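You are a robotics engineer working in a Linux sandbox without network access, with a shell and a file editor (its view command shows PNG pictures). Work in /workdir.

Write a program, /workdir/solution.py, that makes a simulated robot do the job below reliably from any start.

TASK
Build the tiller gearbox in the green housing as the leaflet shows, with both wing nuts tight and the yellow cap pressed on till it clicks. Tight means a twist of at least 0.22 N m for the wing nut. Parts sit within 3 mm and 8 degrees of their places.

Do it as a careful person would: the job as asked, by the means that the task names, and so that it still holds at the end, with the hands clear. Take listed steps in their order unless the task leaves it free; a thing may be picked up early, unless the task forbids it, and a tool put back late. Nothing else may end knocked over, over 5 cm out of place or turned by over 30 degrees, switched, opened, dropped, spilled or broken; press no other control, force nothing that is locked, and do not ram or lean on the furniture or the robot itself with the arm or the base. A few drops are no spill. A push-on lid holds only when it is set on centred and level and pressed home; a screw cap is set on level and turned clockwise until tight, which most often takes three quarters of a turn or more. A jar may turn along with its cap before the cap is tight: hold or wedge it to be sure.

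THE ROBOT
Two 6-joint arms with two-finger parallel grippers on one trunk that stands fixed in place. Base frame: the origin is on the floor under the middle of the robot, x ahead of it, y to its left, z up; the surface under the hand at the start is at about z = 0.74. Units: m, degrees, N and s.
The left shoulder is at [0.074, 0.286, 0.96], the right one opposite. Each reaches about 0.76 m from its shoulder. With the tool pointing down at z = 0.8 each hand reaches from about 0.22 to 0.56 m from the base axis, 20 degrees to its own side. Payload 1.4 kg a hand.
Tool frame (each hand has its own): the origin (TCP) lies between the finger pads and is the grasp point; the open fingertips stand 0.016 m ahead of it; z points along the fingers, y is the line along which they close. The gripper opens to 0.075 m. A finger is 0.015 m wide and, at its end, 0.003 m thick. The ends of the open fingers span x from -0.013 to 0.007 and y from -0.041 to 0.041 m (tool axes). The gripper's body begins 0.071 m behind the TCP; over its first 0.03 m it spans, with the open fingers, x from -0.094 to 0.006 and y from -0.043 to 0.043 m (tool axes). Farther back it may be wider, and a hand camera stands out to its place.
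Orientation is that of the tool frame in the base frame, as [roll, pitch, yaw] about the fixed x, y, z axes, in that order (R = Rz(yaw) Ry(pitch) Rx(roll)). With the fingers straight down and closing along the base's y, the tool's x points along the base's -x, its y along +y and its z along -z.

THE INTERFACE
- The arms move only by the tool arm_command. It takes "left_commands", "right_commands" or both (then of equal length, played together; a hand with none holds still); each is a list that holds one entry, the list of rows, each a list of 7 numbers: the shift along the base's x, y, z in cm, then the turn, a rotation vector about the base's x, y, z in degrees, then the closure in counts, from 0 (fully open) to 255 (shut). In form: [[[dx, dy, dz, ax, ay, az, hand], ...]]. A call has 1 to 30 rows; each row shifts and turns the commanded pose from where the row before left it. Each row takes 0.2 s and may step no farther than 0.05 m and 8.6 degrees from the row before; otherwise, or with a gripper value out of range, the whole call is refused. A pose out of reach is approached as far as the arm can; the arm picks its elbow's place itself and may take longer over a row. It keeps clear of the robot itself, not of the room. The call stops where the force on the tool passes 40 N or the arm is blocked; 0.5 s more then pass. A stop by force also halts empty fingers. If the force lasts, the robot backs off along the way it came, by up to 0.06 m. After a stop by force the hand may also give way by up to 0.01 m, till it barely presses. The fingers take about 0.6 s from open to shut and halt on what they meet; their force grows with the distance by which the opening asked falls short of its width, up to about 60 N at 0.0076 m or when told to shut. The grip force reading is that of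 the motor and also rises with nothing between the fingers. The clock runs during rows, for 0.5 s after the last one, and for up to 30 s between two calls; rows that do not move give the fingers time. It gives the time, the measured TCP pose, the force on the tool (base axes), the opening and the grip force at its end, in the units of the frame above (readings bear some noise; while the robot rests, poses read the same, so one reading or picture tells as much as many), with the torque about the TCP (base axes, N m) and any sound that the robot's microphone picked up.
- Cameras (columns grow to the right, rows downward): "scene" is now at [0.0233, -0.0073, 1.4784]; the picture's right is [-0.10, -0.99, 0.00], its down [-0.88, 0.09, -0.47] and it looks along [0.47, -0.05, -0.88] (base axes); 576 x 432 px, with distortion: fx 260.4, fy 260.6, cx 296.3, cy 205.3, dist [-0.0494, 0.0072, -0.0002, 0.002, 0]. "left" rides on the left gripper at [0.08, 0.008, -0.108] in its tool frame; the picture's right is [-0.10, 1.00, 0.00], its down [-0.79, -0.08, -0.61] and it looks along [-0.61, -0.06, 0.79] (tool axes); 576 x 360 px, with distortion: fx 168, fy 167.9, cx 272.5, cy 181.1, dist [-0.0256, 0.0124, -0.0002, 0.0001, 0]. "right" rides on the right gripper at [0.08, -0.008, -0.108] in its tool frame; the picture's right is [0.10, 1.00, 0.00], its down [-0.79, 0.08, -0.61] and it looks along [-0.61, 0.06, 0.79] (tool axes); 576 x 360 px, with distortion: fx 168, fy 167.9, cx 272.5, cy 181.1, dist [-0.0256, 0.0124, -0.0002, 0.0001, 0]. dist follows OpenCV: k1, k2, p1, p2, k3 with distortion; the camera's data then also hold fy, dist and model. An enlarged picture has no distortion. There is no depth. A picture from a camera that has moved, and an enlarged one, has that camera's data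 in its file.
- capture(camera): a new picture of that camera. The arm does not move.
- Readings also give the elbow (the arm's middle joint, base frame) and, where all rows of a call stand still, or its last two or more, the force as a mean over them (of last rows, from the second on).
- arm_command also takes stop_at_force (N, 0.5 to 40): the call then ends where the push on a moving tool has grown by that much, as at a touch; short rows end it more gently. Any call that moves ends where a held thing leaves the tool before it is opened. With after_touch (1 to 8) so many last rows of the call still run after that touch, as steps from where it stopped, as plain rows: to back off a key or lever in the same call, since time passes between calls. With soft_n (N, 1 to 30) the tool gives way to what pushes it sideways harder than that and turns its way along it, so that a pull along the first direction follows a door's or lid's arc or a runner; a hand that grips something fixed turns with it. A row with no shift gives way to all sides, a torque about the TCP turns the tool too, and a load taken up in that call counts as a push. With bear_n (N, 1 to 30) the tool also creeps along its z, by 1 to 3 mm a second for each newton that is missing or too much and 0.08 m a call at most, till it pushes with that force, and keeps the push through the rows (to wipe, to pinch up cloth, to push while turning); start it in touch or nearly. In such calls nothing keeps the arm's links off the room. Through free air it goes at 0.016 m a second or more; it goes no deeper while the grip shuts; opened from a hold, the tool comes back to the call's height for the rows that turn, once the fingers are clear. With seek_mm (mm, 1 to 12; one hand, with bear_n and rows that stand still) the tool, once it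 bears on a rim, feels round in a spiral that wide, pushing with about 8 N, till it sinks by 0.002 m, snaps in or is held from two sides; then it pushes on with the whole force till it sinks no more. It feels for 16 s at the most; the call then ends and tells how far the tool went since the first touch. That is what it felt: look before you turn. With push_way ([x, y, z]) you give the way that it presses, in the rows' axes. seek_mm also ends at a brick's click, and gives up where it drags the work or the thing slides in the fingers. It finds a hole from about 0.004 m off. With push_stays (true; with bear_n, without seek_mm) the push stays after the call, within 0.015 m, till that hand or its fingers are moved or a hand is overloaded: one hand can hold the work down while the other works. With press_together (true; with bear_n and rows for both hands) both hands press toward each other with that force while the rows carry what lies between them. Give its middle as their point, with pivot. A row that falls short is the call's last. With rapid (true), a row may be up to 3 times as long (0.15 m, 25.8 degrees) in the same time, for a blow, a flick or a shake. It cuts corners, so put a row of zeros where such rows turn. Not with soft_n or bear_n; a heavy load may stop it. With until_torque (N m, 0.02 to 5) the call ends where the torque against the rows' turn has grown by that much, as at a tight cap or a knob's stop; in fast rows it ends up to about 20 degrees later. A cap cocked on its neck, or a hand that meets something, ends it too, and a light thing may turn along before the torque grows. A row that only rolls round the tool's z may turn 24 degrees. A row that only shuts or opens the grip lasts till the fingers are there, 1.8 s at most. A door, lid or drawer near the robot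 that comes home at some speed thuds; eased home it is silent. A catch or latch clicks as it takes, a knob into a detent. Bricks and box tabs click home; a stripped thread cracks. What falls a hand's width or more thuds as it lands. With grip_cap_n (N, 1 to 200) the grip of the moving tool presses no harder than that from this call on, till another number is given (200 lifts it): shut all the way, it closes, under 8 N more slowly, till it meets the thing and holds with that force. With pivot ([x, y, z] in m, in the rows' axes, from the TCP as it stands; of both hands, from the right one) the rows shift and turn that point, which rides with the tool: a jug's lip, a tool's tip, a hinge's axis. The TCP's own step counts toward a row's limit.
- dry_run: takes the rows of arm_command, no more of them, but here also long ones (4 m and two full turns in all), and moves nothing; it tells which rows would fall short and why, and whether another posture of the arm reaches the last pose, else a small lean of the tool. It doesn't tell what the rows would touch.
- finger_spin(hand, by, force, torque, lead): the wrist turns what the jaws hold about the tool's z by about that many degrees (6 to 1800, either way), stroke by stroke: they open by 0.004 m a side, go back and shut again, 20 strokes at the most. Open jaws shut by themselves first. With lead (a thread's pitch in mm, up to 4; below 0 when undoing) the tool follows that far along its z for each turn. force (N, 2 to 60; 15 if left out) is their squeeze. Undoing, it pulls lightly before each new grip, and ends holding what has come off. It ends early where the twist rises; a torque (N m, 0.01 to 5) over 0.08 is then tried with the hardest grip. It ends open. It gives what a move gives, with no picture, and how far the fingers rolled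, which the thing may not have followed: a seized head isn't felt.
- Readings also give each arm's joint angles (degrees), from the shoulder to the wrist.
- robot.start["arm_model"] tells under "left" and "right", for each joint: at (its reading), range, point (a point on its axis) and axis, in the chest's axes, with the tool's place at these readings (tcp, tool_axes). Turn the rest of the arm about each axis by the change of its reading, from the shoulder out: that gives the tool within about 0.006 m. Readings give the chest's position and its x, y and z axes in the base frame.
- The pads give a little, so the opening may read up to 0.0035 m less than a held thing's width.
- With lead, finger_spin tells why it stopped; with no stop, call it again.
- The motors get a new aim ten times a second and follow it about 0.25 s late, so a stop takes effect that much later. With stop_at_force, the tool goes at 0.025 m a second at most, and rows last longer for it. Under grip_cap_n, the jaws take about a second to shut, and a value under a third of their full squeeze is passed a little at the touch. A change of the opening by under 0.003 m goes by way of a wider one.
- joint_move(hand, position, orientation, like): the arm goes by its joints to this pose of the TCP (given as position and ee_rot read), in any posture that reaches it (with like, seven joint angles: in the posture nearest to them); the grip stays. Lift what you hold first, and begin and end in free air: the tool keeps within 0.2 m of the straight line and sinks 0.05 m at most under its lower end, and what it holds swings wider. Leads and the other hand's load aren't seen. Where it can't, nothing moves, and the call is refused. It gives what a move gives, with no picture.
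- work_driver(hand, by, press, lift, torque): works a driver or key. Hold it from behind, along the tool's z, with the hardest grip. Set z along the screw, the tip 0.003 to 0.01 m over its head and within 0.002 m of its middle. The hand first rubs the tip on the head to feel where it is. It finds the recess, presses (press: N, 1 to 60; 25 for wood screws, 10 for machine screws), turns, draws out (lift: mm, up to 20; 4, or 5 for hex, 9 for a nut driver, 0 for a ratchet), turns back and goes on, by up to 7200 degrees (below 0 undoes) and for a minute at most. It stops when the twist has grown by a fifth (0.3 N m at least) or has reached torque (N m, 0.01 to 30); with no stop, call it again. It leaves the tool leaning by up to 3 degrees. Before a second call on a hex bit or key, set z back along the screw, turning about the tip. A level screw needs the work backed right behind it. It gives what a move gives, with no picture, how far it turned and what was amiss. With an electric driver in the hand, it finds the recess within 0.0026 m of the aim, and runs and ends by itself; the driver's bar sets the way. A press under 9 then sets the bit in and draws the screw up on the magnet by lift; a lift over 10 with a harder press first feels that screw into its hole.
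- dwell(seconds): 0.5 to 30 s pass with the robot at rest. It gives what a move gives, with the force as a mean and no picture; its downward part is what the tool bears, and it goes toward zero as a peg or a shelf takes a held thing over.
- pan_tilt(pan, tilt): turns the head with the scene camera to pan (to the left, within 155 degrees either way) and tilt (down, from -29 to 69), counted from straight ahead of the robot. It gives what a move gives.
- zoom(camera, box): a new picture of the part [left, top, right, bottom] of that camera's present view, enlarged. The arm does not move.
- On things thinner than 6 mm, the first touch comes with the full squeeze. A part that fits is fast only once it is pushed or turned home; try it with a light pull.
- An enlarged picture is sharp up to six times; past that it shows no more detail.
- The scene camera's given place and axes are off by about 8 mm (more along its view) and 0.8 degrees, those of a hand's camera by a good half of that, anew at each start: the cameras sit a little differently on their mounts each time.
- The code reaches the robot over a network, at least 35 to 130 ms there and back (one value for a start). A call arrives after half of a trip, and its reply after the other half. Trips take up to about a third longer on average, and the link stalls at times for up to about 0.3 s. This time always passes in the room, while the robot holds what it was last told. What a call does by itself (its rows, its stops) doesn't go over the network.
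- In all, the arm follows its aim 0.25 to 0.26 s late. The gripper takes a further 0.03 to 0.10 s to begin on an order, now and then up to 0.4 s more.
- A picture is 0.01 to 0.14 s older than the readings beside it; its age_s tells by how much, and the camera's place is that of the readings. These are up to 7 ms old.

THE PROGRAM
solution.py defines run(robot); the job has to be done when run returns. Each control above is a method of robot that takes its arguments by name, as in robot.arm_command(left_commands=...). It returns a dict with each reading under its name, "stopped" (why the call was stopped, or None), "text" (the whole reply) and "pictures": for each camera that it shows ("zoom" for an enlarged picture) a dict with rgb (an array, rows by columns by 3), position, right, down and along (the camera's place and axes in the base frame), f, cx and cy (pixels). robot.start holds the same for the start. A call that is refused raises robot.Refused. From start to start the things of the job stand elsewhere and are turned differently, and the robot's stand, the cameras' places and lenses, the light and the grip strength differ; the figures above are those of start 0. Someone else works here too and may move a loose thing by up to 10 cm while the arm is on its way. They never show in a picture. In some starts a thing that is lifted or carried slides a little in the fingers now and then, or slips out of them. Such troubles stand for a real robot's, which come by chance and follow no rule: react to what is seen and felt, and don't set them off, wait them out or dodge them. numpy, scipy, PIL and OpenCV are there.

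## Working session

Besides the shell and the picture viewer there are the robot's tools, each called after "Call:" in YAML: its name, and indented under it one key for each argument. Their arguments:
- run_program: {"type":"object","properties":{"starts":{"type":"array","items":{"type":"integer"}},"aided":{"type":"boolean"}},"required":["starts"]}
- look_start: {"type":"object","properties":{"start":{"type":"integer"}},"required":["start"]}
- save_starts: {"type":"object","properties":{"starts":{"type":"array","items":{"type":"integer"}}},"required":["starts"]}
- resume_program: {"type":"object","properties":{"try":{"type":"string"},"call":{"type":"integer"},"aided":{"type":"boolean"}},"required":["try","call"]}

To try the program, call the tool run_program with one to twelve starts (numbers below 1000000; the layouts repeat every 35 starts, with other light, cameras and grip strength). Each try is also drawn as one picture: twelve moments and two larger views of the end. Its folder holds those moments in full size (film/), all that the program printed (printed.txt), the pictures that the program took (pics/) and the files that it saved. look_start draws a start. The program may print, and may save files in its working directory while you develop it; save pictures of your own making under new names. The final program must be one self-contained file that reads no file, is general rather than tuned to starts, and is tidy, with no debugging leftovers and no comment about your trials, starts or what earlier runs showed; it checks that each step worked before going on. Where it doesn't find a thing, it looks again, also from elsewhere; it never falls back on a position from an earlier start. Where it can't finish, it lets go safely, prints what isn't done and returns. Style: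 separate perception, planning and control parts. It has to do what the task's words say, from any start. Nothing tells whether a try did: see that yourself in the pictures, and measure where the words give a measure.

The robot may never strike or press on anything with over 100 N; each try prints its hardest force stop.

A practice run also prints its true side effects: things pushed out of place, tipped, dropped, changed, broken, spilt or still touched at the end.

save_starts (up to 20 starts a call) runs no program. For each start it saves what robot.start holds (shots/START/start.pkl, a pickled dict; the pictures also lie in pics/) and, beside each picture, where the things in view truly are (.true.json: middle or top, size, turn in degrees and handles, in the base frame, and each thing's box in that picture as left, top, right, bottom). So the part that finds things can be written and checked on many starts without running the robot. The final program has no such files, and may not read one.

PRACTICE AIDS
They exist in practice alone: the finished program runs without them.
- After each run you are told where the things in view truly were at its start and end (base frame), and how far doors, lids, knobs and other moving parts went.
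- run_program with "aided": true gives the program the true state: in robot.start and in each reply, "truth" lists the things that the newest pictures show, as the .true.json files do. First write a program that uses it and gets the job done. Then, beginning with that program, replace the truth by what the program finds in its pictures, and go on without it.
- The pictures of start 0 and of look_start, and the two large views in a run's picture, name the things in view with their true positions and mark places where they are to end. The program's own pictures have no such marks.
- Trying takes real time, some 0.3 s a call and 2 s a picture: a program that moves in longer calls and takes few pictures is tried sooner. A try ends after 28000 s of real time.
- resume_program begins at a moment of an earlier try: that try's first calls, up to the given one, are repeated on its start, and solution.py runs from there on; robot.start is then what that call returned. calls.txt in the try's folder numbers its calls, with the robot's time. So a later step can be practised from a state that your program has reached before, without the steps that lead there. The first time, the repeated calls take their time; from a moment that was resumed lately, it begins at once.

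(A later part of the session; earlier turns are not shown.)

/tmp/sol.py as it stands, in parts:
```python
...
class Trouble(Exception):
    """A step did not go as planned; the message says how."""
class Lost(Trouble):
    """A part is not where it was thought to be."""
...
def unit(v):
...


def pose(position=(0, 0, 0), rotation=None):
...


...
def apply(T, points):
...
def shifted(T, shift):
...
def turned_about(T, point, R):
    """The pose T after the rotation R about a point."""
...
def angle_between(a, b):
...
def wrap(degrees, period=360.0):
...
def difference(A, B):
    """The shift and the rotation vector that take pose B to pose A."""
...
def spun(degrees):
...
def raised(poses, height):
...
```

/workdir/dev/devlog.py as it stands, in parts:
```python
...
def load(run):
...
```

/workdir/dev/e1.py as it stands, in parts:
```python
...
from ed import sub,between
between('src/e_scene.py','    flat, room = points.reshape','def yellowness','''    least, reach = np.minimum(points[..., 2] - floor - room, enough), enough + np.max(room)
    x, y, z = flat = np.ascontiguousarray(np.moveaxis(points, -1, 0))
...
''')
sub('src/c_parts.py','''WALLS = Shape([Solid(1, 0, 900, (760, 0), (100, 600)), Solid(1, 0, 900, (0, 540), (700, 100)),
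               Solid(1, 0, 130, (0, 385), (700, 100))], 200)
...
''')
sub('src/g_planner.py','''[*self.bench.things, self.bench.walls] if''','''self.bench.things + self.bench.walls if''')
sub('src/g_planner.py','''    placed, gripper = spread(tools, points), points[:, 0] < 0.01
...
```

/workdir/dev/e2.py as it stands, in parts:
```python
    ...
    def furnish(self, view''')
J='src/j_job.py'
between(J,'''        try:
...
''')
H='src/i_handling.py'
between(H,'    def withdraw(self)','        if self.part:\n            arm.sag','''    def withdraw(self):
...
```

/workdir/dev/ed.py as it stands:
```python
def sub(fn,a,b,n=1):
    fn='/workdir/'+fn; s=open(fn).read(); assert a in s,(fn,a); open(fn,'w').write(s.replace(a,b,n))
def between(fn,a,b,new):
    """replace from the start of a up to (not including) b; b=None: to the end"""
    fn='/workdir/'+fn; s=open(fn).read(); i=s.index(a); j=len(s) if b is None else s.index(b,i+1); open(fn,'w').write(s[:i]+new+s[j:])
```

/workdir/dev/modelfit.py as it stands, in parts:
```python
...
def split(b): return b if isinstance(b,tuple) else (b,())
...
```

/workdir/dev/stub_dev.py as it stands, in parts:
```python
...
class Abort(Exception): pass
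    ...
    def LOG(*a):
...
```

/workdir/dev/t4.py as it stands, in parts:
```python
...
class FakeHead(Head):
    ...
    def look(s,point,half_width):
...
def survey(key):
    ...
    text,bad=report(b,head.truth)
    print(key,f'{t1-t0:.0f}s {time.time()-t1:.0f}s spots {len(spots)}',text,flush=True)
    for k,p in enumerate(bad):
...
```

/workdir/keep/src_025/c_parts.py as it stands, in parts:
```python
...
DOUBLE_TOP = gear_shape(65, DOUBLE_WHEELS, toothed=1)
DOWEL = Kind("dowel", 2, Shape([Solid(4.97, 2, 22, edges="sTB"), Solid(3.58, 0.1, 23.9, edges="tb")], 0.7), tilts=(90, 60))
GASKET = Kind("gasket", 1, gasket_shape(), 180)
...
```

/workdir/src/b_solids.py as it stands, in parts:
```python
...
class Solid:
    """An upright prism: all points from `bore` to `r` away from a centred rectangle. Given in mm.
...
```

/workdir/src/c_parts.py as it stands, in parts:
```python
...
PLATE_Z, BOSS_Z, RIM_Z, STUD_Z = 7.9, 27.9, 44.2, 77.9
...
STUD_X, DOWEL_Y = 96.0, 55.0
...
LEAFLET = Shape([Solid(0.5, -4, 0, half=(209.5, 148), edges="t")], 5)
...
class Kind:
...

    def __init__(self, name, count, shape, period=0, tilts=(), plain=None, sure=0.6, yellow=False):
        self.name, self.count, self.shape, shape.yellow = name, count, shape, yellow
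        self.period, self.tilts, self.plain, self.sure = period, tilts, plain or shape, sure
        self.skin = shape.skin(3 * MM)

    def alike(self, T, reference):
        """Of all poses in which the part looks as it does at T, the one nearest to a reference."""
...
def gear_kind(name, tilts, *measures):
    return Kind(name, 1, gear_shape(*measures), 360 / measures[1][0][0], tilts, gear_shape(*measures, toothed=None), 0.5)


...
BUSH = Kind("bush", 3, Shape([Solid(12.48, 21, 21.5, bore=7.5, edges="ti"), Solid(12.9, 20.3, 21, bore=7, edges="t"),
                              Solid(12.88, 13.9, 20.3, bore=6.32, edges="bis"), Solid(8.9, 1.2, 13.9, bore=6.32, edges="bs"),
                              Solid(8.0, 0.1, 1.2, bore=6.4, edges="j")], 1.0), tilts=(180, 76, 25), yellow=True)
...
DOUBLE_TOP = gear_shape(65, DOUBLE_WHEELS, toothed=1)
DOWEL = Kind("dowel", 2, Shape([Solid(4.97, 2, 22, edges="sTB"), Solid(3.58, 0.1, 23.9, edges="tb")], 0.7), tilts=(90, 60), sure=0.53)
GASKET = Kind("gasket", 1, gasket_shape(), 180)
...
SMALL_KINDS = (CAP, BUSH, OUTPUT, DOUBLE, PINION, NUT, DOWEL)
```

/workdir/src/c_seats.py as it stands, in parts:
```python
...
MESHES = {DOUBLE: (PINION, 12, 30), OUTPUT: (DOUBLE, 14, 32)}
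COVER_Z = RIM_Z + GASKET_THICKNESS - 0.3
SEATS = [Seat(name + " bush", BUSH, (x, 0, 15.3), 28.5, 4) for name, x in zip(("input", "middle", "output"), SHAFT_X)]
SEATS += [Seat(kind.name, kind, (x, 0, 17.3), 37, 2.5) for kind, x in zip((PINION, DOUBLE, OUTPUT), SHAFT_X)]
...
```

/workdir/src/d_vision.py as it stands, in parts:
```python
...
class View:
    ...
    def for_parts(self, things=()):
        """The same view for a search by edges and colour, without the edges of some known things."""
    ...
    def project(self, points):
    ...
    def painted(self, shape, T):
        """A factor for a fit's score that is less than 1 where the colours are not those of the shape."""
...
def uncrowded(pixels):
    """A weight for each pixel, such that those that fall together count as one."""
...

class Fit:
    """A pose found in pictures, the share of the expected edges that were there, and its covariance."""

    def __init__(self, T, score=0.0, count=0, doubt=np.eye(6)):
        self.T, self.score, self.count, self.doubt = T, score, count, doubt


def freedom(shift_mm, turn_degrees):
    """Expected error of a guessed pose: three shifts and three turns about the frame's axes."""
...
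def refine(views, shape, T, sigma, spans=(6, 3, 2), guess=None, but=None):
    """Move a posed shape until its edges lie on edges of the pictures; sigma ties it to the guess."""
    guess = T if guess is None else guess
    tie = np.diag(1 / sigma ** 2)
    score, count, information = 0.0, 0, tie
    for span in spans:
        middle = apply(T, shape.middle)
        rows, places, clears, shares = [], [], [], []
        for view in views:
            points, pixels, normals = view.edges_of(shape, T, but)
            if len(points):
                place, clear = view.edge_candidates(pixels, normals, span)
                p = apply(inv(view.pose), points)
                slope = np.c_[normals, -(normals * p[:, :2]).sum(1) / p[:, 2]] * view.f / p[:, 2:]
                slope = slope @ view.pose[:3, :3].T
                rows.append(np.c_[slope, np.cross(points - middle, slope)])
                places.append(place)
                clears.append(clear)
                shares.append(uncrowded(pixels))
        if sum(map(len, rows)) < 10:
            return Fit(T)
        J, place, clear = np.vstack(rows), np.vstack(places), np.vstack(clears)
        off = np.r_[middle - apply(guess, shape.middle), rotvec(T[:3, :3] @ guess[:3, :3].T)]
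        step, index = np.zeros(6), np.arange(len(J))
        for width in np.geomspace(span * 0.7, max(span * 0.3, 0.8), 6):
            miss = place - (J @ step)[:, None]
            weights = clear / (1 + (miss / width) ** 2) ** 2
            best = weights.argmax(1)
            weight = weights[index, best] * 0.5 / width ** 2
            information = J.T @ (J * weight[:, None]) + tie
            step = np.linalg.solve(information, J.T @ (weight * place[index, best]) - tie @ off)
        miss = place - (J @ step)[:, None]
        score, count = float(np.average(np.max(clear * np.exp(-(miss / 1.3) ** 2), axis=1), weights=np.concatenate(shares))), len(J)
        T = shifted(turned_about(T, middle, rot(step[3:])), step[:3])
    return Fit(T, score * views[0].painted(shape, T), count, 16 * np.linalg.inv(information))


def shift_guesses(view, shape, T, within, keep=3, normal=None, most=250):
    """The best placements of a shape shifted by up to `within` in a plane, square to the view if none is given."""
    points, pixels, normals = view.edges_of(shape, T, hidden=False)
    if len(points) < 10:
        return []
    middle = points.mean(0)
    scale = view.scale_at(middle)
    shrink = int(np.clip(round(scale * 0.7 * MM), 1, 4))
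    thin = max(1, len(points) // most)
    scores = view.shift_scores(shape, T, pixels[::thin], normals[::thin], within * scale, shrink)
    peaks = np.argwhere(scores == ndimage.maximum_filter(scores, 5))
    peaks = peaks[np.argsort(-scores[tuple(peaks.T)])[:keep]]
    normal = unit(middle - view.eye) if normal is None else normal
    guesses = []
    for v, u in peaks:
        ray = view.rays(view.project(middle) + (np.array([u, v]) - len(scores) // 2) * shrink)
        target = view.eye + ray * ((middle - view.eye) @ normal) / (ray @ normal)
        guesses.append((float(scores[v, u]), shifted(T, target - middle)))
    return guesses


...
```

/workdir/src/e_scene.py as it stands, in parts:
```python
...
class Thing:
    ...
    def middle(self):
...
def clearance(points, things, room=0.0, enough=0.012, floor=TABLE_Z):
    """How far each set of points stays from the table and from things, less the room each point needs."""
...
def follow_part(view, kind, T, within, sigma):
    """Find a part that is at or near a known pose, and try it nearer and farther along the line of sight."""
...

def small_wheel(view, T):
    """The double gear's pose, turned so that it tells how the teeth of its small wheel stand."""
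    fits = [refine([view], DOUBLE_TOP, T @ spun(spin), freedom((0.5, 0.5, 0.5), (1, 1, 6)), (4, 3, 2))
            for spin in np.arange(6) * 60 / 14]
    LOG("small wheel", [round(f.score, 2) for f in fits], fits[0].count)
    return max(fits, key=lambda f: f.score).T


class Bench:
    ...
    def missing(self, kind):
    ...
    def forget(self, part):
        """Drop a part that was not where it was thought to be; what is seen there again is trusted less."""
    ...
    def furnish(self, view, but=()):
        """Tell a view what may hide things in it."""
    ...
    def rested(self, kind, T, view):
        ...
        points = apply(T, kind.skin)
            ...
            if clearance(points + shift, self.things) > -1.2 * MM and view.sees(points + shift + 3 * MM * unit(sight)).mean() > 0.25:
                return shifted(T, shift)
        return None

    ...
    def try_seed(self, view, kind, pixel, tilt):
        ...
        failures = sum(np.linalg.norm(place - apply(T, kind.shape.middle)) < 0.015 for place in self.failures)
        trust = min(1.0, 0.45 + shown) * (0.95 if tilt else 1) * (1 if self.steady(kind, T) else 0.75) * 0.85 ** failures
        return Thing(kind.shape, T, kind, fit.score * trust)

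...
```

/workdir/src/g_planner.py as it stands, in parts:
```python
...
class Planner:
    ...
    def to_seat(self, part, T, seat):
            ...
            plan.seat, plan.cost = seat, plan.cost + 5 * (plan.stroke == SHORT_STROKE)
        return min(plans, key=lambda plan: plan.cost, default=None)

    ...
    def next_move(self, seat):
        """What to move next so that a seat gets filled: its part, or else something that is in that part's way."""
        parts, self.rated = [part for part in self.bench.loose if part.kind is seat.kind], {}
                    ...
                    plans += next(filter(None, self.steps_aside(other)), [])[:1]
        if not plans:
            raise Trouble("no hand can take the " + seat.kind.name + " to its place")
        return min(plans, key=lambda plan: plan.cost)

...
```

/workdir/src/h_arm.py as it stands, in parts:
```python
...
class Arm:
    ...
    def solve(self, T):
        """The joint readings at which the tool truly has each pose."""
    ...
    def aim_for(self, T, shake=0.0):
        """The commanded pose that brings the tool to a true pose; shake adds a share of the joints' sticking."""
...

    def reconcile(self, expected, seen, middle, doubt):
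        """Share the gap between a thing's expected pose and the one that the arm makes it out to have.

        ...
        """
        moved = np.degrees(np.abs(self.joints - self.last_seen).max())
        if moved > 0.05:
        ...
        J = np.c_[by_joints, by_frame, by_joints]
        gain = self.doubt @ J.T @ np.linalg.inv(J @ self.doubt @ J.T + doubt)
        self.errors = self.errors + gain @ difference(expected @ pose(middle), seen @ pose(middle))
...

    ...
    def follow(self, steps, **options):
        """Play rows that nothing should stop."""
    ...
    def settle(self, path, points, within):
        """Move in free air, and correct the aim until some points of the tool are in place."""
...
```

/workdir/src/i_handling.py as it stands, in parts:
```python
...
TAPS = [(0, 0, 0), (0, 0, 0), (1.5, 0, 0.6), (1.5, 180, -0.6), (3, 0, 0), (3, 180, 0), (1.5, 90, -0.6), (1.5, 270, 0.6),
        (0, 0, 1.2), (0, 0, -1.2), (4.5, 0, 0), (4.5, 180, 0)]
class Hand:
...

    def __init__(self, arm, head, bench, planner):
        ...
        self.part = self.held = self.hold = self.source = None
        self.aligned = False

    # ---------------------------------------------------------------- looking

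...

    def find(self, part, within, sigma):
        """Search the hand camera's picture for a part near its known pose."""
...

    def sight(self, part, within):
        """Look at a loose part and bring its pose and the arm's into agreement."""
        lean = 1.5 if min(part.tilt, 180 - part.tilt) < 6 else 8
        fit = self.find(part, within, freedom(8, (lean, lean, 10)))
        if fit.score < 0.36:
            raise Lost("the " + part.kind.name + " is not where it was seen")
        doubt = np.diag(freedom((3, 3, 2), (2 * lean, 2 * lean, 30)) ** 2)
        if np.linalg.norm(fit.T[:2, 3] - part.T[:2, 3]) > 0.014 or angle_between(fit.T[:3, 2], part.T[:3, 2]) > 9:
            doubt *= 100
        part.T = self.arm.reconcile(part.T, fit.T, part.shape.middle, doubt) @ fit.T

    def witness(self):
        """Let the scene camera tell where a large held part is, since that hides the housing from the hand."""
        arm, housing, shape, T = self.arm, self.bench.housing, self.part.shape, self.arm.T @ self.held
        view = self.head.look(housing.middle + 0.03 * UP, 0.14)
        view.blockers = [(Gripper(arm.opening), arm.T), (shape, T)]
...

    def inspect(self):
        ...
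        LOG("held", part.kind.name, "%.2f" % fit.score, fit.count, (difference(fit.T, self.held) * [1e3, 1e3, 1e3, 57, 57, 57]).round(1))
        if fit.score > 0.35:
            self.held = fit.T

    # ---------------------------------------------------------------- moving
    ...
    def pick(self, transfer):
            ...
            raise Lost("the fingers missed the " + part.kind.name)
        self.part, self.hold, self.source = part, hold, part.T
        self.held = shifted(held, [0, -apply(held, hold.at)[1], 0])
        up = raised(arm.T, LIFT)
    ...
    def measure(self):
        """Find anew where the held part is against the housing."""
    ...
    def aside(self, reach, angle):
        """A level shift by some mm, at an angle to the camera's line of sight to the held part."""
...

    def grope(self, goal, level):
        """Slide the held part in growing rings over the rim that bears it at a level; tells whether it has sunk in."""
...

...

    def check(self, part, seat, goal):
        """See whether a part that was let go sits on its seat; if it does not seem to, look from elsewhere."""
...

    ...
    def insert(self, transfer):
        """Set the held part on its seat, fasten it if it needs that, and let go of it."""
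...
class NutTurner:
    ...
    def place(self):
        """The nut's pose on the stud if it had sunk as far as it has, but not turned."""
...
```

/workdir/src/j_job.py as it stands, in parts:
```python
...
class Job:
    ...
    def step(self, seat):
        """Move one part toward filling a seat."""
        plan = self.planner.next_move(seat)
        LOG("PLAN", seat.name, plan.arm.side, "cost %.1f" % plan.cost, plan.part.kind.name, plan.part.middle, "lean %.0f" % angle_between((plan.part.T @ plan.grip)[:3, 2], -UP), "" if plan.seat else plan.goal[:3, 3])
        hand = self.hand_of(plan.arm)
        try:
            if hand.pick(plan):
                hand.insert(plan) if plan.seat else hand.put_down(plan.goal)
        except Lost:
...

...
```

```bash
cd /workdir; python3 - <<'E'
import sys; sys.path.insert(0,'dev')
from ed import *
sub('src/c_parts.py','Solid(3.58, 0.1, 23.9, edges="tb")','Solid(3.85, 0.1, 23.9, edges="tb")')
sub('src/d_vision.py','rows, places, clears, shares = [], [], [], []','rows, places, clears, shares, ways = [], [], [], [], []')
sub('src/d_vision.py','                shares.append(uncrowded(pixels))\n','                shares.append(uncrowded(pixels))\n                ways.append(normals)\n')
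sub('src/d_vision.py','    return Fit(T, score * views[0].painted(shape, T), count, 16 * np.linalg.inv(information))','''    fit = Fit(T, score * views[0].painted(shape, T), count, 16 * np.linalg.inv(information))
    ways, shares, found = np.vstack(ways), np.concatenate(shares), np.max(clear * np.exp(-(miss / 1.3) ** 2), axis=1)
    N, M = (ways.T @ (ways * w[:, None]) for w in (shares, shares * found))
    fit.even = np.sqrt(np.linalg.det(M) / np.linalg.det(N)) / score
    fit.least = np.linalg.eigvals(np.linalg.solve(N, M)).real.min() / score
    return fit''')
E
cat > dev/t12.py <<'E'
from t4 import *
rows=[]
for f in sorted(glob.glob('/workdir/keep/cand_*.pkl')):
    key=f.split('cand_')[1][:-4]; T,C=pickle.load(open(f,'rb'))
    if key[-2:] not in sys.argv[1].split(','): continue
    s,head=survey(key); b=s.bench
    tiles=[b.furnish(head.look(p,0.16)).for_parts(b.things) for p in s.TILES]
    seen=[]
    for d in sorted(C,key=lambda d:-d['score']):
        kind=next(k for k in SMALL_KINDS if k.name==d['kind'])
        good=any(min(abs(d['tilt']-h[1]),abs(180-d['tilt']-h[1]) if kind is DOWEL else 99)<12 for h in d['hit'])
        if not good and (d['near'] or d['score']<0.33): continue
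        if any(n==d['kind'] and np.linalg.norm(a-d['at'])<0.01 for n,a in seen): continue
        seen.append((d['kind'],d['at']))
        v=min(tiles,key=lambda v:np.abs(v.project(d['at'])/v.size-0.5).max())
        fit=refine([v],kind.shape,d['T'],freedom(2,1),(3,2))
        if fit.count: rows.append((d['kind'],good,key[9:],round(d['tilt']),float(d['score']),float(fit.score),fit.even,fit.least,d['at'][:2].round(2)))
for kind in SMALL_KINDS:
    for good in (True,False):
        r=[x for x in rows if x[0]==kind.name and x[1]==good]
        r=sorted(r,key=lambda x:x[4]*x[7]*(1 if good else -1))
        if r: print(kind.name,good,len(r),'mean even %.2f least %.2f'%(np.mean([x[6] for x in r]),np.mean([x[7] for x in r])),'; '.join('%s t%d %.2f %.2f e%.2f l%.2f %s'%x[2:] for x in r[:4]))
E
(python3 dev/t12.py t1,t2,t3,t4,t7 > /tmp/a.txt &  python3 dev/t12.py 11,14,15,17,18 > /tmp/b.txt; wait); cat /tmp/a.txt /tmp/b.txt
```

```text
cap True 5 mean even 0.99 least 0.94 1 t1 0.62 0.63 e0.99 l0.93 [ 0.36 -0.34]; 4 t26 0.65 0.68 e1.00 l0.92 [ 0.26 -0.23]; 7 t0 0.69 0.70 e1.00 l0.96 [ 0.53 -0.02]; 2 t0 0.71 0.71 e0.99 l0.95 [ 0.58 -0.19]
bush True 15 mean even 0.99 least 0.92 2 t0 0.60 0.60 e0.99 l0.91 [ 0.52 -0.28]; 4 t1 0.63 0.63 e0.98 l0.88 [ 0.55 -0.5 ]; 1 t0 0.64 0.65 e0.98 l0.89 [ 0.55 -0.13]; 3 t0 0.66 0.66 e0.99 l0.90 [ 0.58 -0.17]
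output gear True 5 mean even 0.99 least 0.93 2 t58 0.47 0.50 e0.95 l0.73 [ 0.51 -0.11]; 4 t0 0.50 0.50 e1.00 l0.97 [ 0.49 -0.3 ]; 1 t0 0.53 0.53 e1.00 l0.99 [ 0.44 -0.18]; 7 t0 0.54 0.54 e1.00 l0.99 [ 0.57 -0.41]
output gear False 3 mean even 0.64 least 0.23 1 t78 0.39 0.42 e0.69 l0.27 [ 0.18 -0.22]; 1 t78 0.38 0.41 e0.59 l0.19 [ 0.18 -0.3 ]; 7 t77 0.34 0.35 e0.63 l0.22 [0.18 0.2 ]
double gear True 5 mean even 1.01 least 0.95 7 t1 0.60 0.60 e1.01 l0.96 [ 0.34 -0.41]; 1 t0 0.66 0.66 e1.01 l0.96 [ 0.46 -0.05]; 3 t1 0.69 0.68 e1.01 l0.93 [0.57 0.05]; 2 t0 0.67 0.67 e1.00 l0.98 [ 0.39 -0.45]
double gear False 2 mean even 0.61 least 0.25 1 t78 0.45 0.49 e0.63 l0.27 [ 0.18 -0.22]; 1 t78 0.43 0.46 e0.60 l0.23 [ 0.18 -0.3 ]
input pinion True 5 mean even 1.00 least 0.97 2 t1 0.52 0.52 e1.02 l0.96 [ 0.46 -0.28]; 4 t0 0.59 0.59 e0.99 l0.97 [ 0.5  -0.08]; 7 t1 0.60 0.60 e1.00 l0.98 [ 0.37 -0.23]; 3 t1 0.67 0.67 e1.01 l0.96 [ 0.28 -0.28]
input pinion False 6 mean even 0.37 least 0.15 7 t104 0.43 0.51 e0.66 l0.33 [0.18 0.18]; 1 t67 0.45 0.53 e0.63 l0.29 [ 0.18 -0.32]; 1 t73 0.37 0.58 e0.59 l0.26 [ 0.18 -0.24]; 1 t93 0.38 0.45 e0.17 l0.02 [ 0.18 -0.26]
wing nut True 10 mean even 1.01 least 0.91 1 t2 0.57 0.57 e0.94 l0.75 [ 0.62 -0.09]; 7 t1 0.52 0.53 e0.97 l0.86 [0.51 0.05]; 7 t1 0.59 0.60 e1.03 l0.92 [ 0.19 -0.05]; 1 t1 0.59 0.59 e1.04 l0.92 [ 0.35 -0.02]
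dowel True 9 mean even 1.00 least 0.91 4 t90 0.41 0.43 e0.94 l0.71 [ 0.32 -0.22]; 2 t0 0.56 0.63 e1.03 l0.79 [ 0.38 -0.11]; 1 t2 0.65 0.64 e1.03 l0.92 [ 0.45 -0.38]; 1 t0 0.66 0.65 e1.02 l0.93 [ 0.34 -0.19]
dowel False 8 mean even 0.59 least 0.38 3 t90 0.49 0.50 e0.94 l0.72 [ 0.66 -0.15]; 1 t90 0.35 0.36 e0.99 l0.87 [0.29 0.31]; 3 t51 0.49 0.52 e0.90 l0.61 [ 0.66 -0.16]; 7 t1 0.39 0.38 e0.76 l0.45 [ 0.62 -0.44]
cap True 5 mean even 1.00 least 0.96 18 t22 0.61 0.62 e1.00 l0.92 [ 0.34 -0.22]; 11 t27 0.64 0.68 e1.00 l0.94 [ 0.32 -0.34]; 15 t1 0.66 0.66 e1.00 l1.00 [ 0.37 -0.15]; 17 t0 0.68 0.69 e1.00 l0.97 [ 0.57 -0.24]
bush True 15 mean even 0.99 least 0.92 15 t1 0.61 0.61 e0.98 l0.89 [ 0.58 -0.12]; 15 t1 0.64 0.64 e0.98 l0.88 [ 0.53 -0.41]; 11 t1 0.64 0.63 e0.99 l0.91 [ 0.65 -0.17]; 14 t0 0.68 0.68 e0.98 l0.87 [ 0.5  -0.26]
bush False 1 mean even 0.19 least 0.03 14 t77 0.34 0.36 e0.19 l0.03 [ 0.22 -0.51]
output gear True 5 mean even 1.00 least 0.98 17 t0 0.56 0.56 e1.00 l0.98 [ 0.41 -0.51]; 15 t0 0.57 0.57 e1.00 l0.98 [ 0.61 -0.26]; 11 t0 0.60 0.55 e1.00 l0.98 [ 0.52 -0.12]; 18 t1 0.62 0.57 e1.01 l0.98 [ 0.4  -0.37]
output gear False 2 mean even 0.61 least 0.21 14 t77 0.33 0.36 e0.69 l0.27 [0.18 0.32]; 14 t77 0.35 0.38 e0.53 l0.15 [0.18 0.2 ]
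double gear True 5 mean even 1.00 least 0.92 11 t50 0.49 0.52 e0.99 l0.82 [ 0.6  -0.35]; 15 t35 0.44 0.46 e1.00 l0.96 [ 0.35 -0.06]; 17 t0 0.62 0.62 e1.01 l0.92 [ 0.63 -0.43]; 18 t1 0.68 0.67 e1.01 l0.92 [ 0.56 -0.13]
double gear False 2 mean even 0.44 least 0.14 14 t77 0.42 0.45 e0.60 l0.24 [0.18 0.32]; 14 t77 0.42 0.44 e0.27 l0.04 [0.18 0.19]
input pinion True 5 mean even 0.99 least 0.96 18 t1 0.60 0.61 e0.97 l0.91 [ 0.65 -0.47]; 14 t0 0.61 0.61 e0.99 l0.95 [ 0.63 -0.17]; 15 t0 0.60 0.60 e1.00 l0.99 [ 0.59 -0.01]; 17 t0 0.73 0.73 e1.01 l0.98 [ 0.24 -0.16]
input pinion False 6 mean even 0.42 least 0.21 11 t70 0.36 0.38 e0.94 l0.76 [ 0.61 -0.36]; 14 t66 0.33 0.55 e0.64 l0.32 [0.17 0.35]; 17 t83 0.34 0.47 e0.50 l0.16 [ 0.64 -0.3 ]; 14 t99 0.37 0.38 e0.19 l0.02 [ 0.18 -0.39]
wing nut True 10 mean even 0.99 least 0.89 17 t1 0.60 0.61 e0.97 l0.85 [ 0.51 -0.16]; 17 t1 0.62 0.61 e0.99 l0.85 [ 0.57 -0.16]; 15 t1 0.62 0.62 e0.98 l0.85 [0.43 0.25]; 14 t1 0.63 0.63 e0.97 l0.87 [ 0.58 -0.04]
wing nut False 1 mean even 0.00 least 0.00 14 t103 0.34 0.41 e0.00 l0.00 [ 0.18 -0.32]
dowel True 10 mean even 0.99 least 0.93 18 t90 0.50 0.57 e0.87 l0.58 [ 0.29 -0.08]; 17 t1 0.64 0.66 e1.00 l0.99 [ 0.52 -0.24]; 14 t0 0.66 0.69 e1.01 l0.96 [ 0.39 -0.48]; 14 t1 0.68 0.72 e1.01 l0.98 [ 0.5  -0.39]
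dowel False 22 mean even 0.65 least 0.39 15 t50 0.34 0.37 e0.96 l0.78 [0.67 0.28]; 17 t90 0.34 0.37 e0.95 l0.77 [0.66 0.06]; 18 t51 0.44 0.46 e0.88 l0.58 [0.63 0.06]; 15 t51 0.49 0.52 e0.83 l0.50 [ 0.64 -0.13]
```

```bash
cd /workdir; python3 - <<'E'
import sys; sys.path.insert(0,'dev')
from ed import *
between('src/d_vision.py','        score, count = float(np.average','def shift_guesses','''        found = np.max(clear * np.exp(-(miss / 1.3) ** 2), axis=1)
        score, count = share_found(np.vstack(ways), np.concatenate(shares), found), len(J)
        T = shifted(turned_about(T, middle, rot(step[3:])), step[:3])
    return Fit(T, score * views[0].painted(shape, T), count, 16 * np.linalg.inv(information))


''')
sub('src/d_vision.py','class Fit:','''def share_found(normals, weights, found):
    """The share of the expected edges that were found; edges of one direction do not make up for those of another."""
    expected, met = (normals.T @ (normals * w[:, None]) for w in (weights, weights * found))
    return float(np.sqrt(max(np.linalg.det(met), 0) / (np.linalg.det(expected) + 1)))


class Fit:''')
# thresholds
sub('src/c_parts.py','plain=None, sure=0.6,','plain=None, sure=0.53,')
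sub('src/c_parts.py','toothed=None), 0.5)','toothed=None), 0.46)')
sub('src/c_parts.py','tilts=(90, 60), sure=0.53)','tilts=(90, 60))')
sub('src/c_seats.py','(x, 0, 15.3), 28.5, 4)','(x, 0, 15.3), BOSS_Z, 4)')
# nothing lies on the leaflet
sub('src/e_scene.py','''                return shifted(T, shift)
''','''                on_leaflet = clearance(points + shift, [t for t in self.fixed if t.shape is LEAFLET], floor=0) < 4 * MM
                return None if on_leaflet else shifted(T, shift)
''')
sub('src/e_scene.py','* 0.85 ** failures','* 0.8 ** failures')
sub('src/e_scene.py','def small_wheel(view, T):','''def depth_blur(view, kind, T):
    """The line of sight to a part, scaled to how far off its distance may be, which a picture tells only by its size."""
    return (apply(T, kind.shape.middle) - view.eye) * 0.2 * MM / kind.shape.extent.max()


def small_wheel(view, T):''')
between('src/h_arm.py','    def reconcile(','        moved = np.degrees','''    def reconcile(self, expected, seen, middle, doubt, blur=np.zeros(3)):
        """Share the gap between a thing's expected pose and the one that the arm makes it out to have.

        `doubt` is the gap's covariance, about the thing's middle, for a faultless arm and picture; `blur` is a shift
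        by which the picture may deceive. Returns the thing's pose as it is to be taken now.
        """
''')
between('src/h_arm.py','        gain = self.doubt @ J.T','    # -------','''        blur = np.pad(np.outer(blur, blur), (0, 3))
        trust = np.linalg.inv(J @ self.doubt @ J.T + doubt + blur)
        surprise = trust @ difference(expected @ pose(middle), seen @ pose(middle))
        self.errors = self.errors + self.doubt @ J.T @ surprise
        self.doubt = self.doubt - self.doubt @ J.T @ trust @ J @ self.doubt
        return shifted(self.T @ inv(before) @ seen, (blur @ surprise)[:3])

''')
between('src/i_handling.py','    def find(self, part','    def witness','''    def sight(self, part, within):
        """Look for a loose part near its known pose, and bring that pose and the arm's into agreement."""
        kind, lean = part.kind, 1.5 if min(part.tilt, 180 - part.tilt) < 6 else 8
        view = self.bench.furnish(self.arm.look(part.middle, max(part.shape.reach + within, 0.03) * 1.5), [part])
        fit = follow_part(view.for_parts() if kind in SMALL_KINDS else view, kind, part.T, within, freedom(8, (lean, lean, 10)))
        seen = kind.alike(fit.T, part.T)
        LOG("find", kind.name, "%.2f" % fit.score, fit.count, (difference(seen, part.T) * [1e3, 1e3, 1e3, 57, 57, 57]).round(1))
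        if fit.score < 0.58 * kind.sure:
            raise Lost("the " + kind.name + " is not where it was seen")
        doubt = freedom((3, 3, 1.5), (2 * lean, 2 * lean, 30))
        if np.linalg.norm(seen[:2, 3] - part.T[:2, 3]) > 0.014 or angle_between(seen[:3, 2], part.T[:3, 2]) > 9:
            doubt *= [10, 10, 3, 10, 10, 10]
        part.T = self.arm.reconcile(part.T, seen, part.shape.middle, np.diag(doubt ** 2), depth_blur(view, kind, seen))

''')
sub('src/i_handling.py','''        if fit.score > 0.35:
            self.held = fit.T
''','''        if fit.score > 0.32:
            blur = depth_blur(view, part.kind, fit.T)
            moved = apply(fit.T, part.shape.middle) - apply(self.held, part.shape.middle)
            farther = unit(blur) * (moved @ unit(blur))
            self.depth_doubt += 2 * np.sum((moved - farther) ** 2)
            doubted = blur @ blur / (blur @ blur + self.depth_doubt)
            self.held, self.depth_doubt = shifted(fit.T, -doubted * farther), self.depth_doubt * doubted
            LOG("   farther %.1f doubted %.2f" % (moved @ unit(blur) / MM, doubted))
''')
sub('src/i_handling.py','        self.aligned = False\n','        self.aligned, self.depth_doubt = False, 0.0\n')
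sub('src/i_handling.py','        self.part, self.hold, self.source = part, hold, part.T\n','        self.part, self.hold, self.source, self.depth_doubt = part, hold, part.T, (2.5 * MM) ** 2\n')
between('src/i_handling.py','    def grope(self','    def check(self','''    def sound(self, seat, left):
        """Where the housing's face bears a small part, correct that part's distance from the camera by the height of it."""
        arm, lower = self.arm, left - seat.travel
        sight = unit(self.held[:3, 3] - arm.mount[:3, 3])
        slope = -(arm.T[:3, :3] @ sight)[2]
        if seat.kind not in (BUSH, DOWEL) or not -3 * MM < lower < 7 * MM:
            return False
        gain = self.depth_doubt * slope / (self.depth_doubt * slope ** 2 + (0.7 * MM) ** 2)
        self.held, self.depth_doubt = shifted(self.held, gain * lower * sight), self.depth_doubt * (1 - gain * slope)
        LOG("sounded %.1f -> %.1f" % (lower / MM, gain * lower / MM))
        return abs(gain * lower) > 1.2 * MM

    def grope(self, goal, level):
        """Slide the held part in growing rings over the rim that bears it at a level; tells whether it has sunk in."""
        arm, point, tool = self.arm, self.held[:3, 3], goal @ inv(self.held)
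        centre = arm.miss(tool, point) * [1, 1, 0] + (level - 6 * MM) * UP
        for radius in (3, 4.5, 6, 7.5):
            ring = [self.aside(radius, angle) for angle in range(0, 420, 24)] + [np.zeros(3)] * 2
            shakes = 0.7 * (-1) ** np.arange(len(ring))
            arm.follow([arm.aim_for(shifted(tool, centre + offset), shake) for offset, shake in zip(ring, shakes)] + [arm.aim_for(shifted(tool, centre))])
            miss = arm.miss(tool, point)
            LOG("grope", radius, (miss / MM).round(1), arm.force)
            if np.linalg.norm(miss[:2]) > 8 * MM:
                break
            if -miss[2] < level - 2.5 * MM:
                self.held = inv(arm.T) @ shifted(arm.T @ self.held, miss * [1, 1, 0])
                return True
            centre += miss * [0.5, 0.5, 0]
        return False

    def feel_in(self, seat, goal):
        """Lower the held part till it may be let go. Where it is held up, feel for the hole, or lift it and try anew."""
        arm, level, taps = self.arm, seat.travel, 0
        ends = np.array([(-STUD_X, 0, 0), (STUD_X, 0, 0)] if seat.spins else [(0, 0, 0)]) * MM
        on_teeth = 0.014 if seat.kind in MESHES else 0
        for _ in range(12):
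            reach, angle, spin = TAPS[taps]
            if level < on_teeth:
                reach, spin = 0, wrap(taps * 0.382, 1) * seat.kind.period
            target = shifted(goal, self.aside(reach, angle)) @ spun(spin)
            if level > seat.travel - 3 * MM:
                arm.settle([raised(target, max(level, seat.travel) + 3.5 * MM) @ inv(self.held)], apply(self.held, ends), 0.9 * MM)
            else:
                arm.place([raised(target, level + (6 if seat.spins else 3.5) * MM) @ inv(self.held)])
            if level > on_teeth:
                self.measure()
            left = arm.lower(target @ inv(self.held), self.held[:3, 3], 0.8 * MM)
            if left > seat.drop + 2 * MM and self.sound(seat, left):
                continue
            while left > max(seat.drop, on_teeth) and self.grope(target, left):
                left = arm.lower(target @ inv(self.held), self.held[:3, 3], 0.8 * MM)
            if left < seat.drop + 2 * MM and np.linalg.norm(arm.miss(goal @ inv(self.held), self.held[:3, 3])[:2]) < 8 * MM:
                return
            level, taps = left if left > seat.drop else seat.travel, 1 if left < level - 4 * MM else taps + 1
            LOG("held up at %.1f" % (left / MM))
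        raise Trouble("the " + seat.name + " does not go in")

''')
sub('src/j_job.py','''        plan = self.planner.next_move(seat)
''','''        plan = self.planner.next_move(seat)
        if not plan:
            for part in [part for part in self.bench.loose if part.kind is seat.kind]:
                self.bench.forget(part)
            raise Trouble("no hand can take a " + seat.kind.name + " to its place")
''')
sub('src/g_planner.py','''        if not plans:
            raise Trouble("no hand can take the " + seat.kind.name + " to its place")
        return min(plans, key=lambda plan: plan.cost)''','''        return min(plans, key=lambda plan: plan.cost, default=None)''')
sub('src/g_planner.py','''its part, or else something that is in that part's way."""''','''its part, or else something in that part's way; or None."""''')
E
grep -n "\.find(\|reconcile" src/*.py; (python3 dev/t4.py a > /tmp/a.txt 2>&1 &  python3 dev/t4.py b > /tmp/b.txt 2>&1; wait); cat /tmp/a.txt /tmp/b.txt
```

```text
src/h_arm.py:131:    def reconcile(self, expected, seen, middle, doubt, blur=np.zeros(3)):
src/i_handling.py:39:        arm.reconcile(housing.T, fit.T, shape.middle, fit.doubt)
src/i_handling.py:56:        part.T = self.arm.reconcile(part.T, seen, part.shape.middle, np.diag(doubt ** 2), depth_blur(view, kind, seen))
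src/i_handling.py:68:            arm.reconcile(fit.T, T, shape.middle, fit.doubt + np.diag(freedom(0.2, 0.1) ** 2))
007_start0 3s 43s spots 15 cap65(tilt 22/20)
007_start2 3s 94s spots 21 bus72(tilt 180/180) MISSED output gear [0.507, -0.1, 0.775] 60
007_start4 3s 40s spots 11 MISSED dowel [0.317, -0.218, 0.745] 90 cap64(tilt 25/29) MISSED dowel [0.429, -0.047, 0.76] 0
007_start6 3s 31s spots 19 dow67(dz -9)
007_start8 3s 31s spots 19 
007_start10 3s 37s spots 25 cap62(tilt 21/22)
026_start12 3s 31s spots 14 
026_start14 3s 37s spots 26 
026_start16 3s 29s spots 12 
026_start18 3s 45s spots 16 bus65(tilt 180/180) MISSED dowel [0.29, -0.082, 0.745] 90 cap61(tilt 22/19)
026_start39 2s 48s spots 19 MISSED bush [0.186, -0.138, 0.751] 0 MISSED dowel [0.317, -0.218, 0.745] 90 cap67(tilt 26/29) MISSED dowel [0.429, -0.047, 0.76] 0
025_start2 3s 44s spots 12 bus72(tilt 180/180) out48(tilt 59/60)
007_start1 3s 37s spots 25 
007_start3 3s 34s spots 25 
007_start5 3s 38s spots 19 bus69(tilt 180/180)
007_start7 3s 30s spots 16 gas71(dz -9)
007_start9 3s 34s spots 14 
007_start11 3s 55s spots 31 dou49(tilt 50/53) cap64(tilt 27/23)
026_start13 3s 31s spots 23 
026_start15 3s 100s spots 25 MISSED double gear [0.347, -0.054, 0.769] 36
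026_start17 3s 35s spots 15 bus70(tilt 180/180)
026_start19 3s 48s spots 12 MISSED wing nut [0.173, 0.044, 0.749] 0
026_start46 3s 44s spots 30 dou51(tilt 51/53) cap66(tilt 23/23)
```

```bash
cd /workdir; python3 - <<'E'
import sys; sys.path.insert(0,'dev')
from ed import *
sub('dev/t4.py',"text,flush=True)","text,'| doubtful',[f'{p.kind.name[:3]}{p.score*100:.0f} {p.middle[:2].round(2)} t{p.tilt:.0f}' for p in doubtful if b.missing(p.kind)][:6],flush=True)")
E
echo '{"skip":[0,1,2,3,4,5,9,10,11,12],"troubles":4,"minutes":25}' > dev/opt.json
(nice python3 dev/t4.py 007_start2 026_start15 007_start4 026_start18 026_start39 026_start19 > /tmp/a.txt 2>&1 &) ; cat dev/stub_dev.py; cat dev/brief.py
```

```text
import sys,time,json
sys.path.insert(0,'/workdir/dev')
import harness as h
g=h.g
OPT=json.load(open('/workdir/dev/opt.json'))
class Abort(Exception): pass
def run(robot):
    robot=h.begin(robot); t0=time.time(); n=[0]
    g['SEATS'][:]=[s for k,s in enumerate(g['SEATS']) if k not in OPT.get('skip',[])]
    def LOG(*a):
        h.LOG(*a)
        if a and a[0]=='TROUBLE':
            n[0]+=1
            if n[0]>=OPT.get('troubles',3): raise Abort('too many troubles')
        if time.time()-t0>OPT.get('minutes',35)*60: raise Abort('too long')
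    g['LOG']=LOG
    exec(OPT.get('code',''),g)
    h.guarded(lambda: g['run'](robot))
"""brief.py RUN [first last] : compact log"""
import sys,re,glob
run=sorted(glob.glob(f'/workdir/runs/{sys.argv[1]}*'))[0]; a,b=(map(int,sys.argv[2:4]) if len(sys.argv)>3 else (0,10**9))
last=None; o=''
for l in open(run+'/out.txt'):
    m=re.match(r'\s*(\d+)\s+(\d+)s (.*)',l)
    if not m: o+='\n'+l.rstrip()[:150] if 'Error' in l else ''; continue
    n=int(m[1]); t=re.sub(r'\s+',' ',m[3]).replace('[ ','[').replace(' ]',']').replace('-0. ','0 ').replace('-0.]','0]').replace('. ',' ')
    if not a<=n<=b or t.startswith('CHECK'): continue
    if t.startswith('lower'):
        w=t.split(); t=f'v{w[2]}/{w[4]}'+re.search(r'\[.*?\]',t)[0]; o+=' '+t; continue
    if t.startswith('settle'): o+=' ~'+t[7:]; continue
    o+=f'\n{n} '+(f'{m[2]}s ' if t.startswith('PLAN') else '')+t
print(o)
```

Call:
run_program:
  starts: [4,18]

```text
start 4: the program ran to its end; ended at 443 s after 162 calls; force stops 0; side effects: none; picture: runs/030_start4/film.png
truly, at the start (base frame, m): flanged bush middle [0.379, -0.407, 0.76], turned -18.0 degrees; flanged bush middle [0.186, -0.138, 0.751], turned 47.0 degrees; flanged bush middle [0.551, -0.493, 0.751], turned -46.0 degrees; input pinion middle [0.507, -0.076, 0.78], turned -159.0 degrees; double gear middle [0.344, -0.51, 0.772], turned 99.0 degrees; output gear middle [0.499, -0.294, 0.784], turned 91.0 degrees; dowel pin middle [0.317, -0.218, 0.745], turned -176.0 degrees; red housing gasket middle [0.25, 0.23, 0.758], turned -90.0 degrees; gear cover middle [0.446, 0.15, 0.761], turned 167.0 degrees; wing nut middle [0.245, -0.024, 0.749], turned 158.0 degrees; wing nut middle [0.267, -0.148, 0.749], turned 74.0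 degrees; yellow blanking cap middle [0.259, -0.226, 0.753], turned -97.0 degrees
truly, at the end (base frame, m): flanged bush middle [0.379, -0.407, 0.76], turned -18.0 degrees; flanged bush middle [0.186, -0.138, 0.751], turned 47.0 degrees; flanged bush middle [0.551, -0.493, 0.751], turned -46.0 degrees; input pinion middle [0.507, -0.076, 0.78], turned -159.0 degrees; double gear middle [0.344, -0.51, 0.772], turned 99.0 degrees; output gear middle [0.499, -0.294, 0.784], turned 91.0 degrees; dowel pin middle [0.315, -0.07, 0.786], turned 72.0 degrees; dowel pin middle [0.425, -0.07, 0.786], turned 88.0 degrees; red housing gasket middle [0.37, -0.07, 0.785], turned 90.0 degrees; gear cover middle [0.446, 0.15, 0.761], turned 167.0 degrees; wing nut middle [0.245, -0.024, 0.749], turned 158.0 degrees; wing nut middle [0.267, -0.148, 0.749], turned 74.0 degrees; yellow blanking cap middle [0.259, -0.226, 0.753], turned -97.0 degrees
The gearbox is built.

start 18: the program ran to its end; ended at 466 s after 183 calls; force stops 0; side effects: none; picture: runs/030_start18/film.png
truly, at the start (base frame, m): flanged bush middle [0.25, -0.151, 0.751], turned 90.0 degrees; flanged bush middle [0.303, -0.054, 0.751], turned 17.0 degrees; flanged bush middle [0.451, -0.453, 0.76], turned -141.0 degrees; input pinion middle [0.659, -0.458, 0.78], turned -92.0 degrees; double gear middle [0.561, -0.127, 0.772], turned -179.0 degrees; output gear middle [0.406, -0.368, 0.793], turned -15.0 degrees; dowel pin middle [0.501, -0.57, 0.752], turned 110.0 degrees; dowel pin middle [0.29, -0.082, 0.745], turned -41.0 degrees; red housing gasket middle [0.3, 0.18, 0.758], turned -90.0 degrees; gear cover middle [0.458, 0.157, 0.761], turned 84.0 degrees; wing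 nut middle [0.25, -0.004, 0.749], turned 172.0 degrees; wing nut middle [0.228, -0.332, 0.749], turned 3.0 degrees; yellow blanking cap middle [0.341, -0.218, 0.751], turned -46.0 degrees
truly, at the end (base frame, m): flanged bush middle [0.25, -0.151, 0.751], turned 90.0 degrees; flanged bush middle [0.303, -0.054, 0.751], turned 17.0 degrees; flanged bush middle [0.451, -0.453, 0.76], turned -141.0 degrees; input pinion middle [0.659, -0.458, 0.78], turned -92.0 degrees; double gear middle [0.561, -0.127, 0.772], turned -179.0 degrees; output gear middle [0.311, -0.341, 0.782], turned -10.0 degrees; dowel pin middle [0.475, -0.12, 0.786], turned 154.0 degrees; dowel pin middle [0.29, -0.082, 0.745], turned -41.0 degrees; red housing gasket middle [0.3, 0.18, 0.758], turned -90.0 degrees; gear cover middle [0.458, 0.157, 0.761], turned 84.0 degrees; wing nut middle [0.251, 0.0, 0.749], turned 173.0 degrees; wing nut middle [0.228, -0.332, 0.749], turned 3.0 degrees; yellow blanking cap middle [0.341, -0.218, 0.751], turned -46.0 degrees
At the near dowel: the fingers missed the dowel.
At the near dowel: no hand can take a dowel to its place.
At the near dowel: the fingers missed the dowel.
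At the near dowel: the fingers missed the dowel.
()
         ~~^^
  File "solution.py", line 18, in <lambda>
    h.guarded(lambda: g['run'](robot))
                      ~~~~~~~~^^^^^^^
  File "/workdir/src/j_job.py", line 100, in run
    while left and job.fill(left[0]):
                   ~~~~~~~~^^^^^^^^^
  File "/workdir/src/j_job.py", line 88, in fill
    LOG("TROUBLE", seat.name, trouble)
    ~~~^^^^^^^^^^^^^^^^^^^^^^^^^^^^^^^
  File "solution.py", line 14, in LOG
    if n[0]>=OPT.get('troubles',3): raise Abort('too many troubles')
                                    ^^^^^^^^^^^^^^^^^^^^^^^^^^^^^^^^
<run_path>.Abort: too many troubles
```

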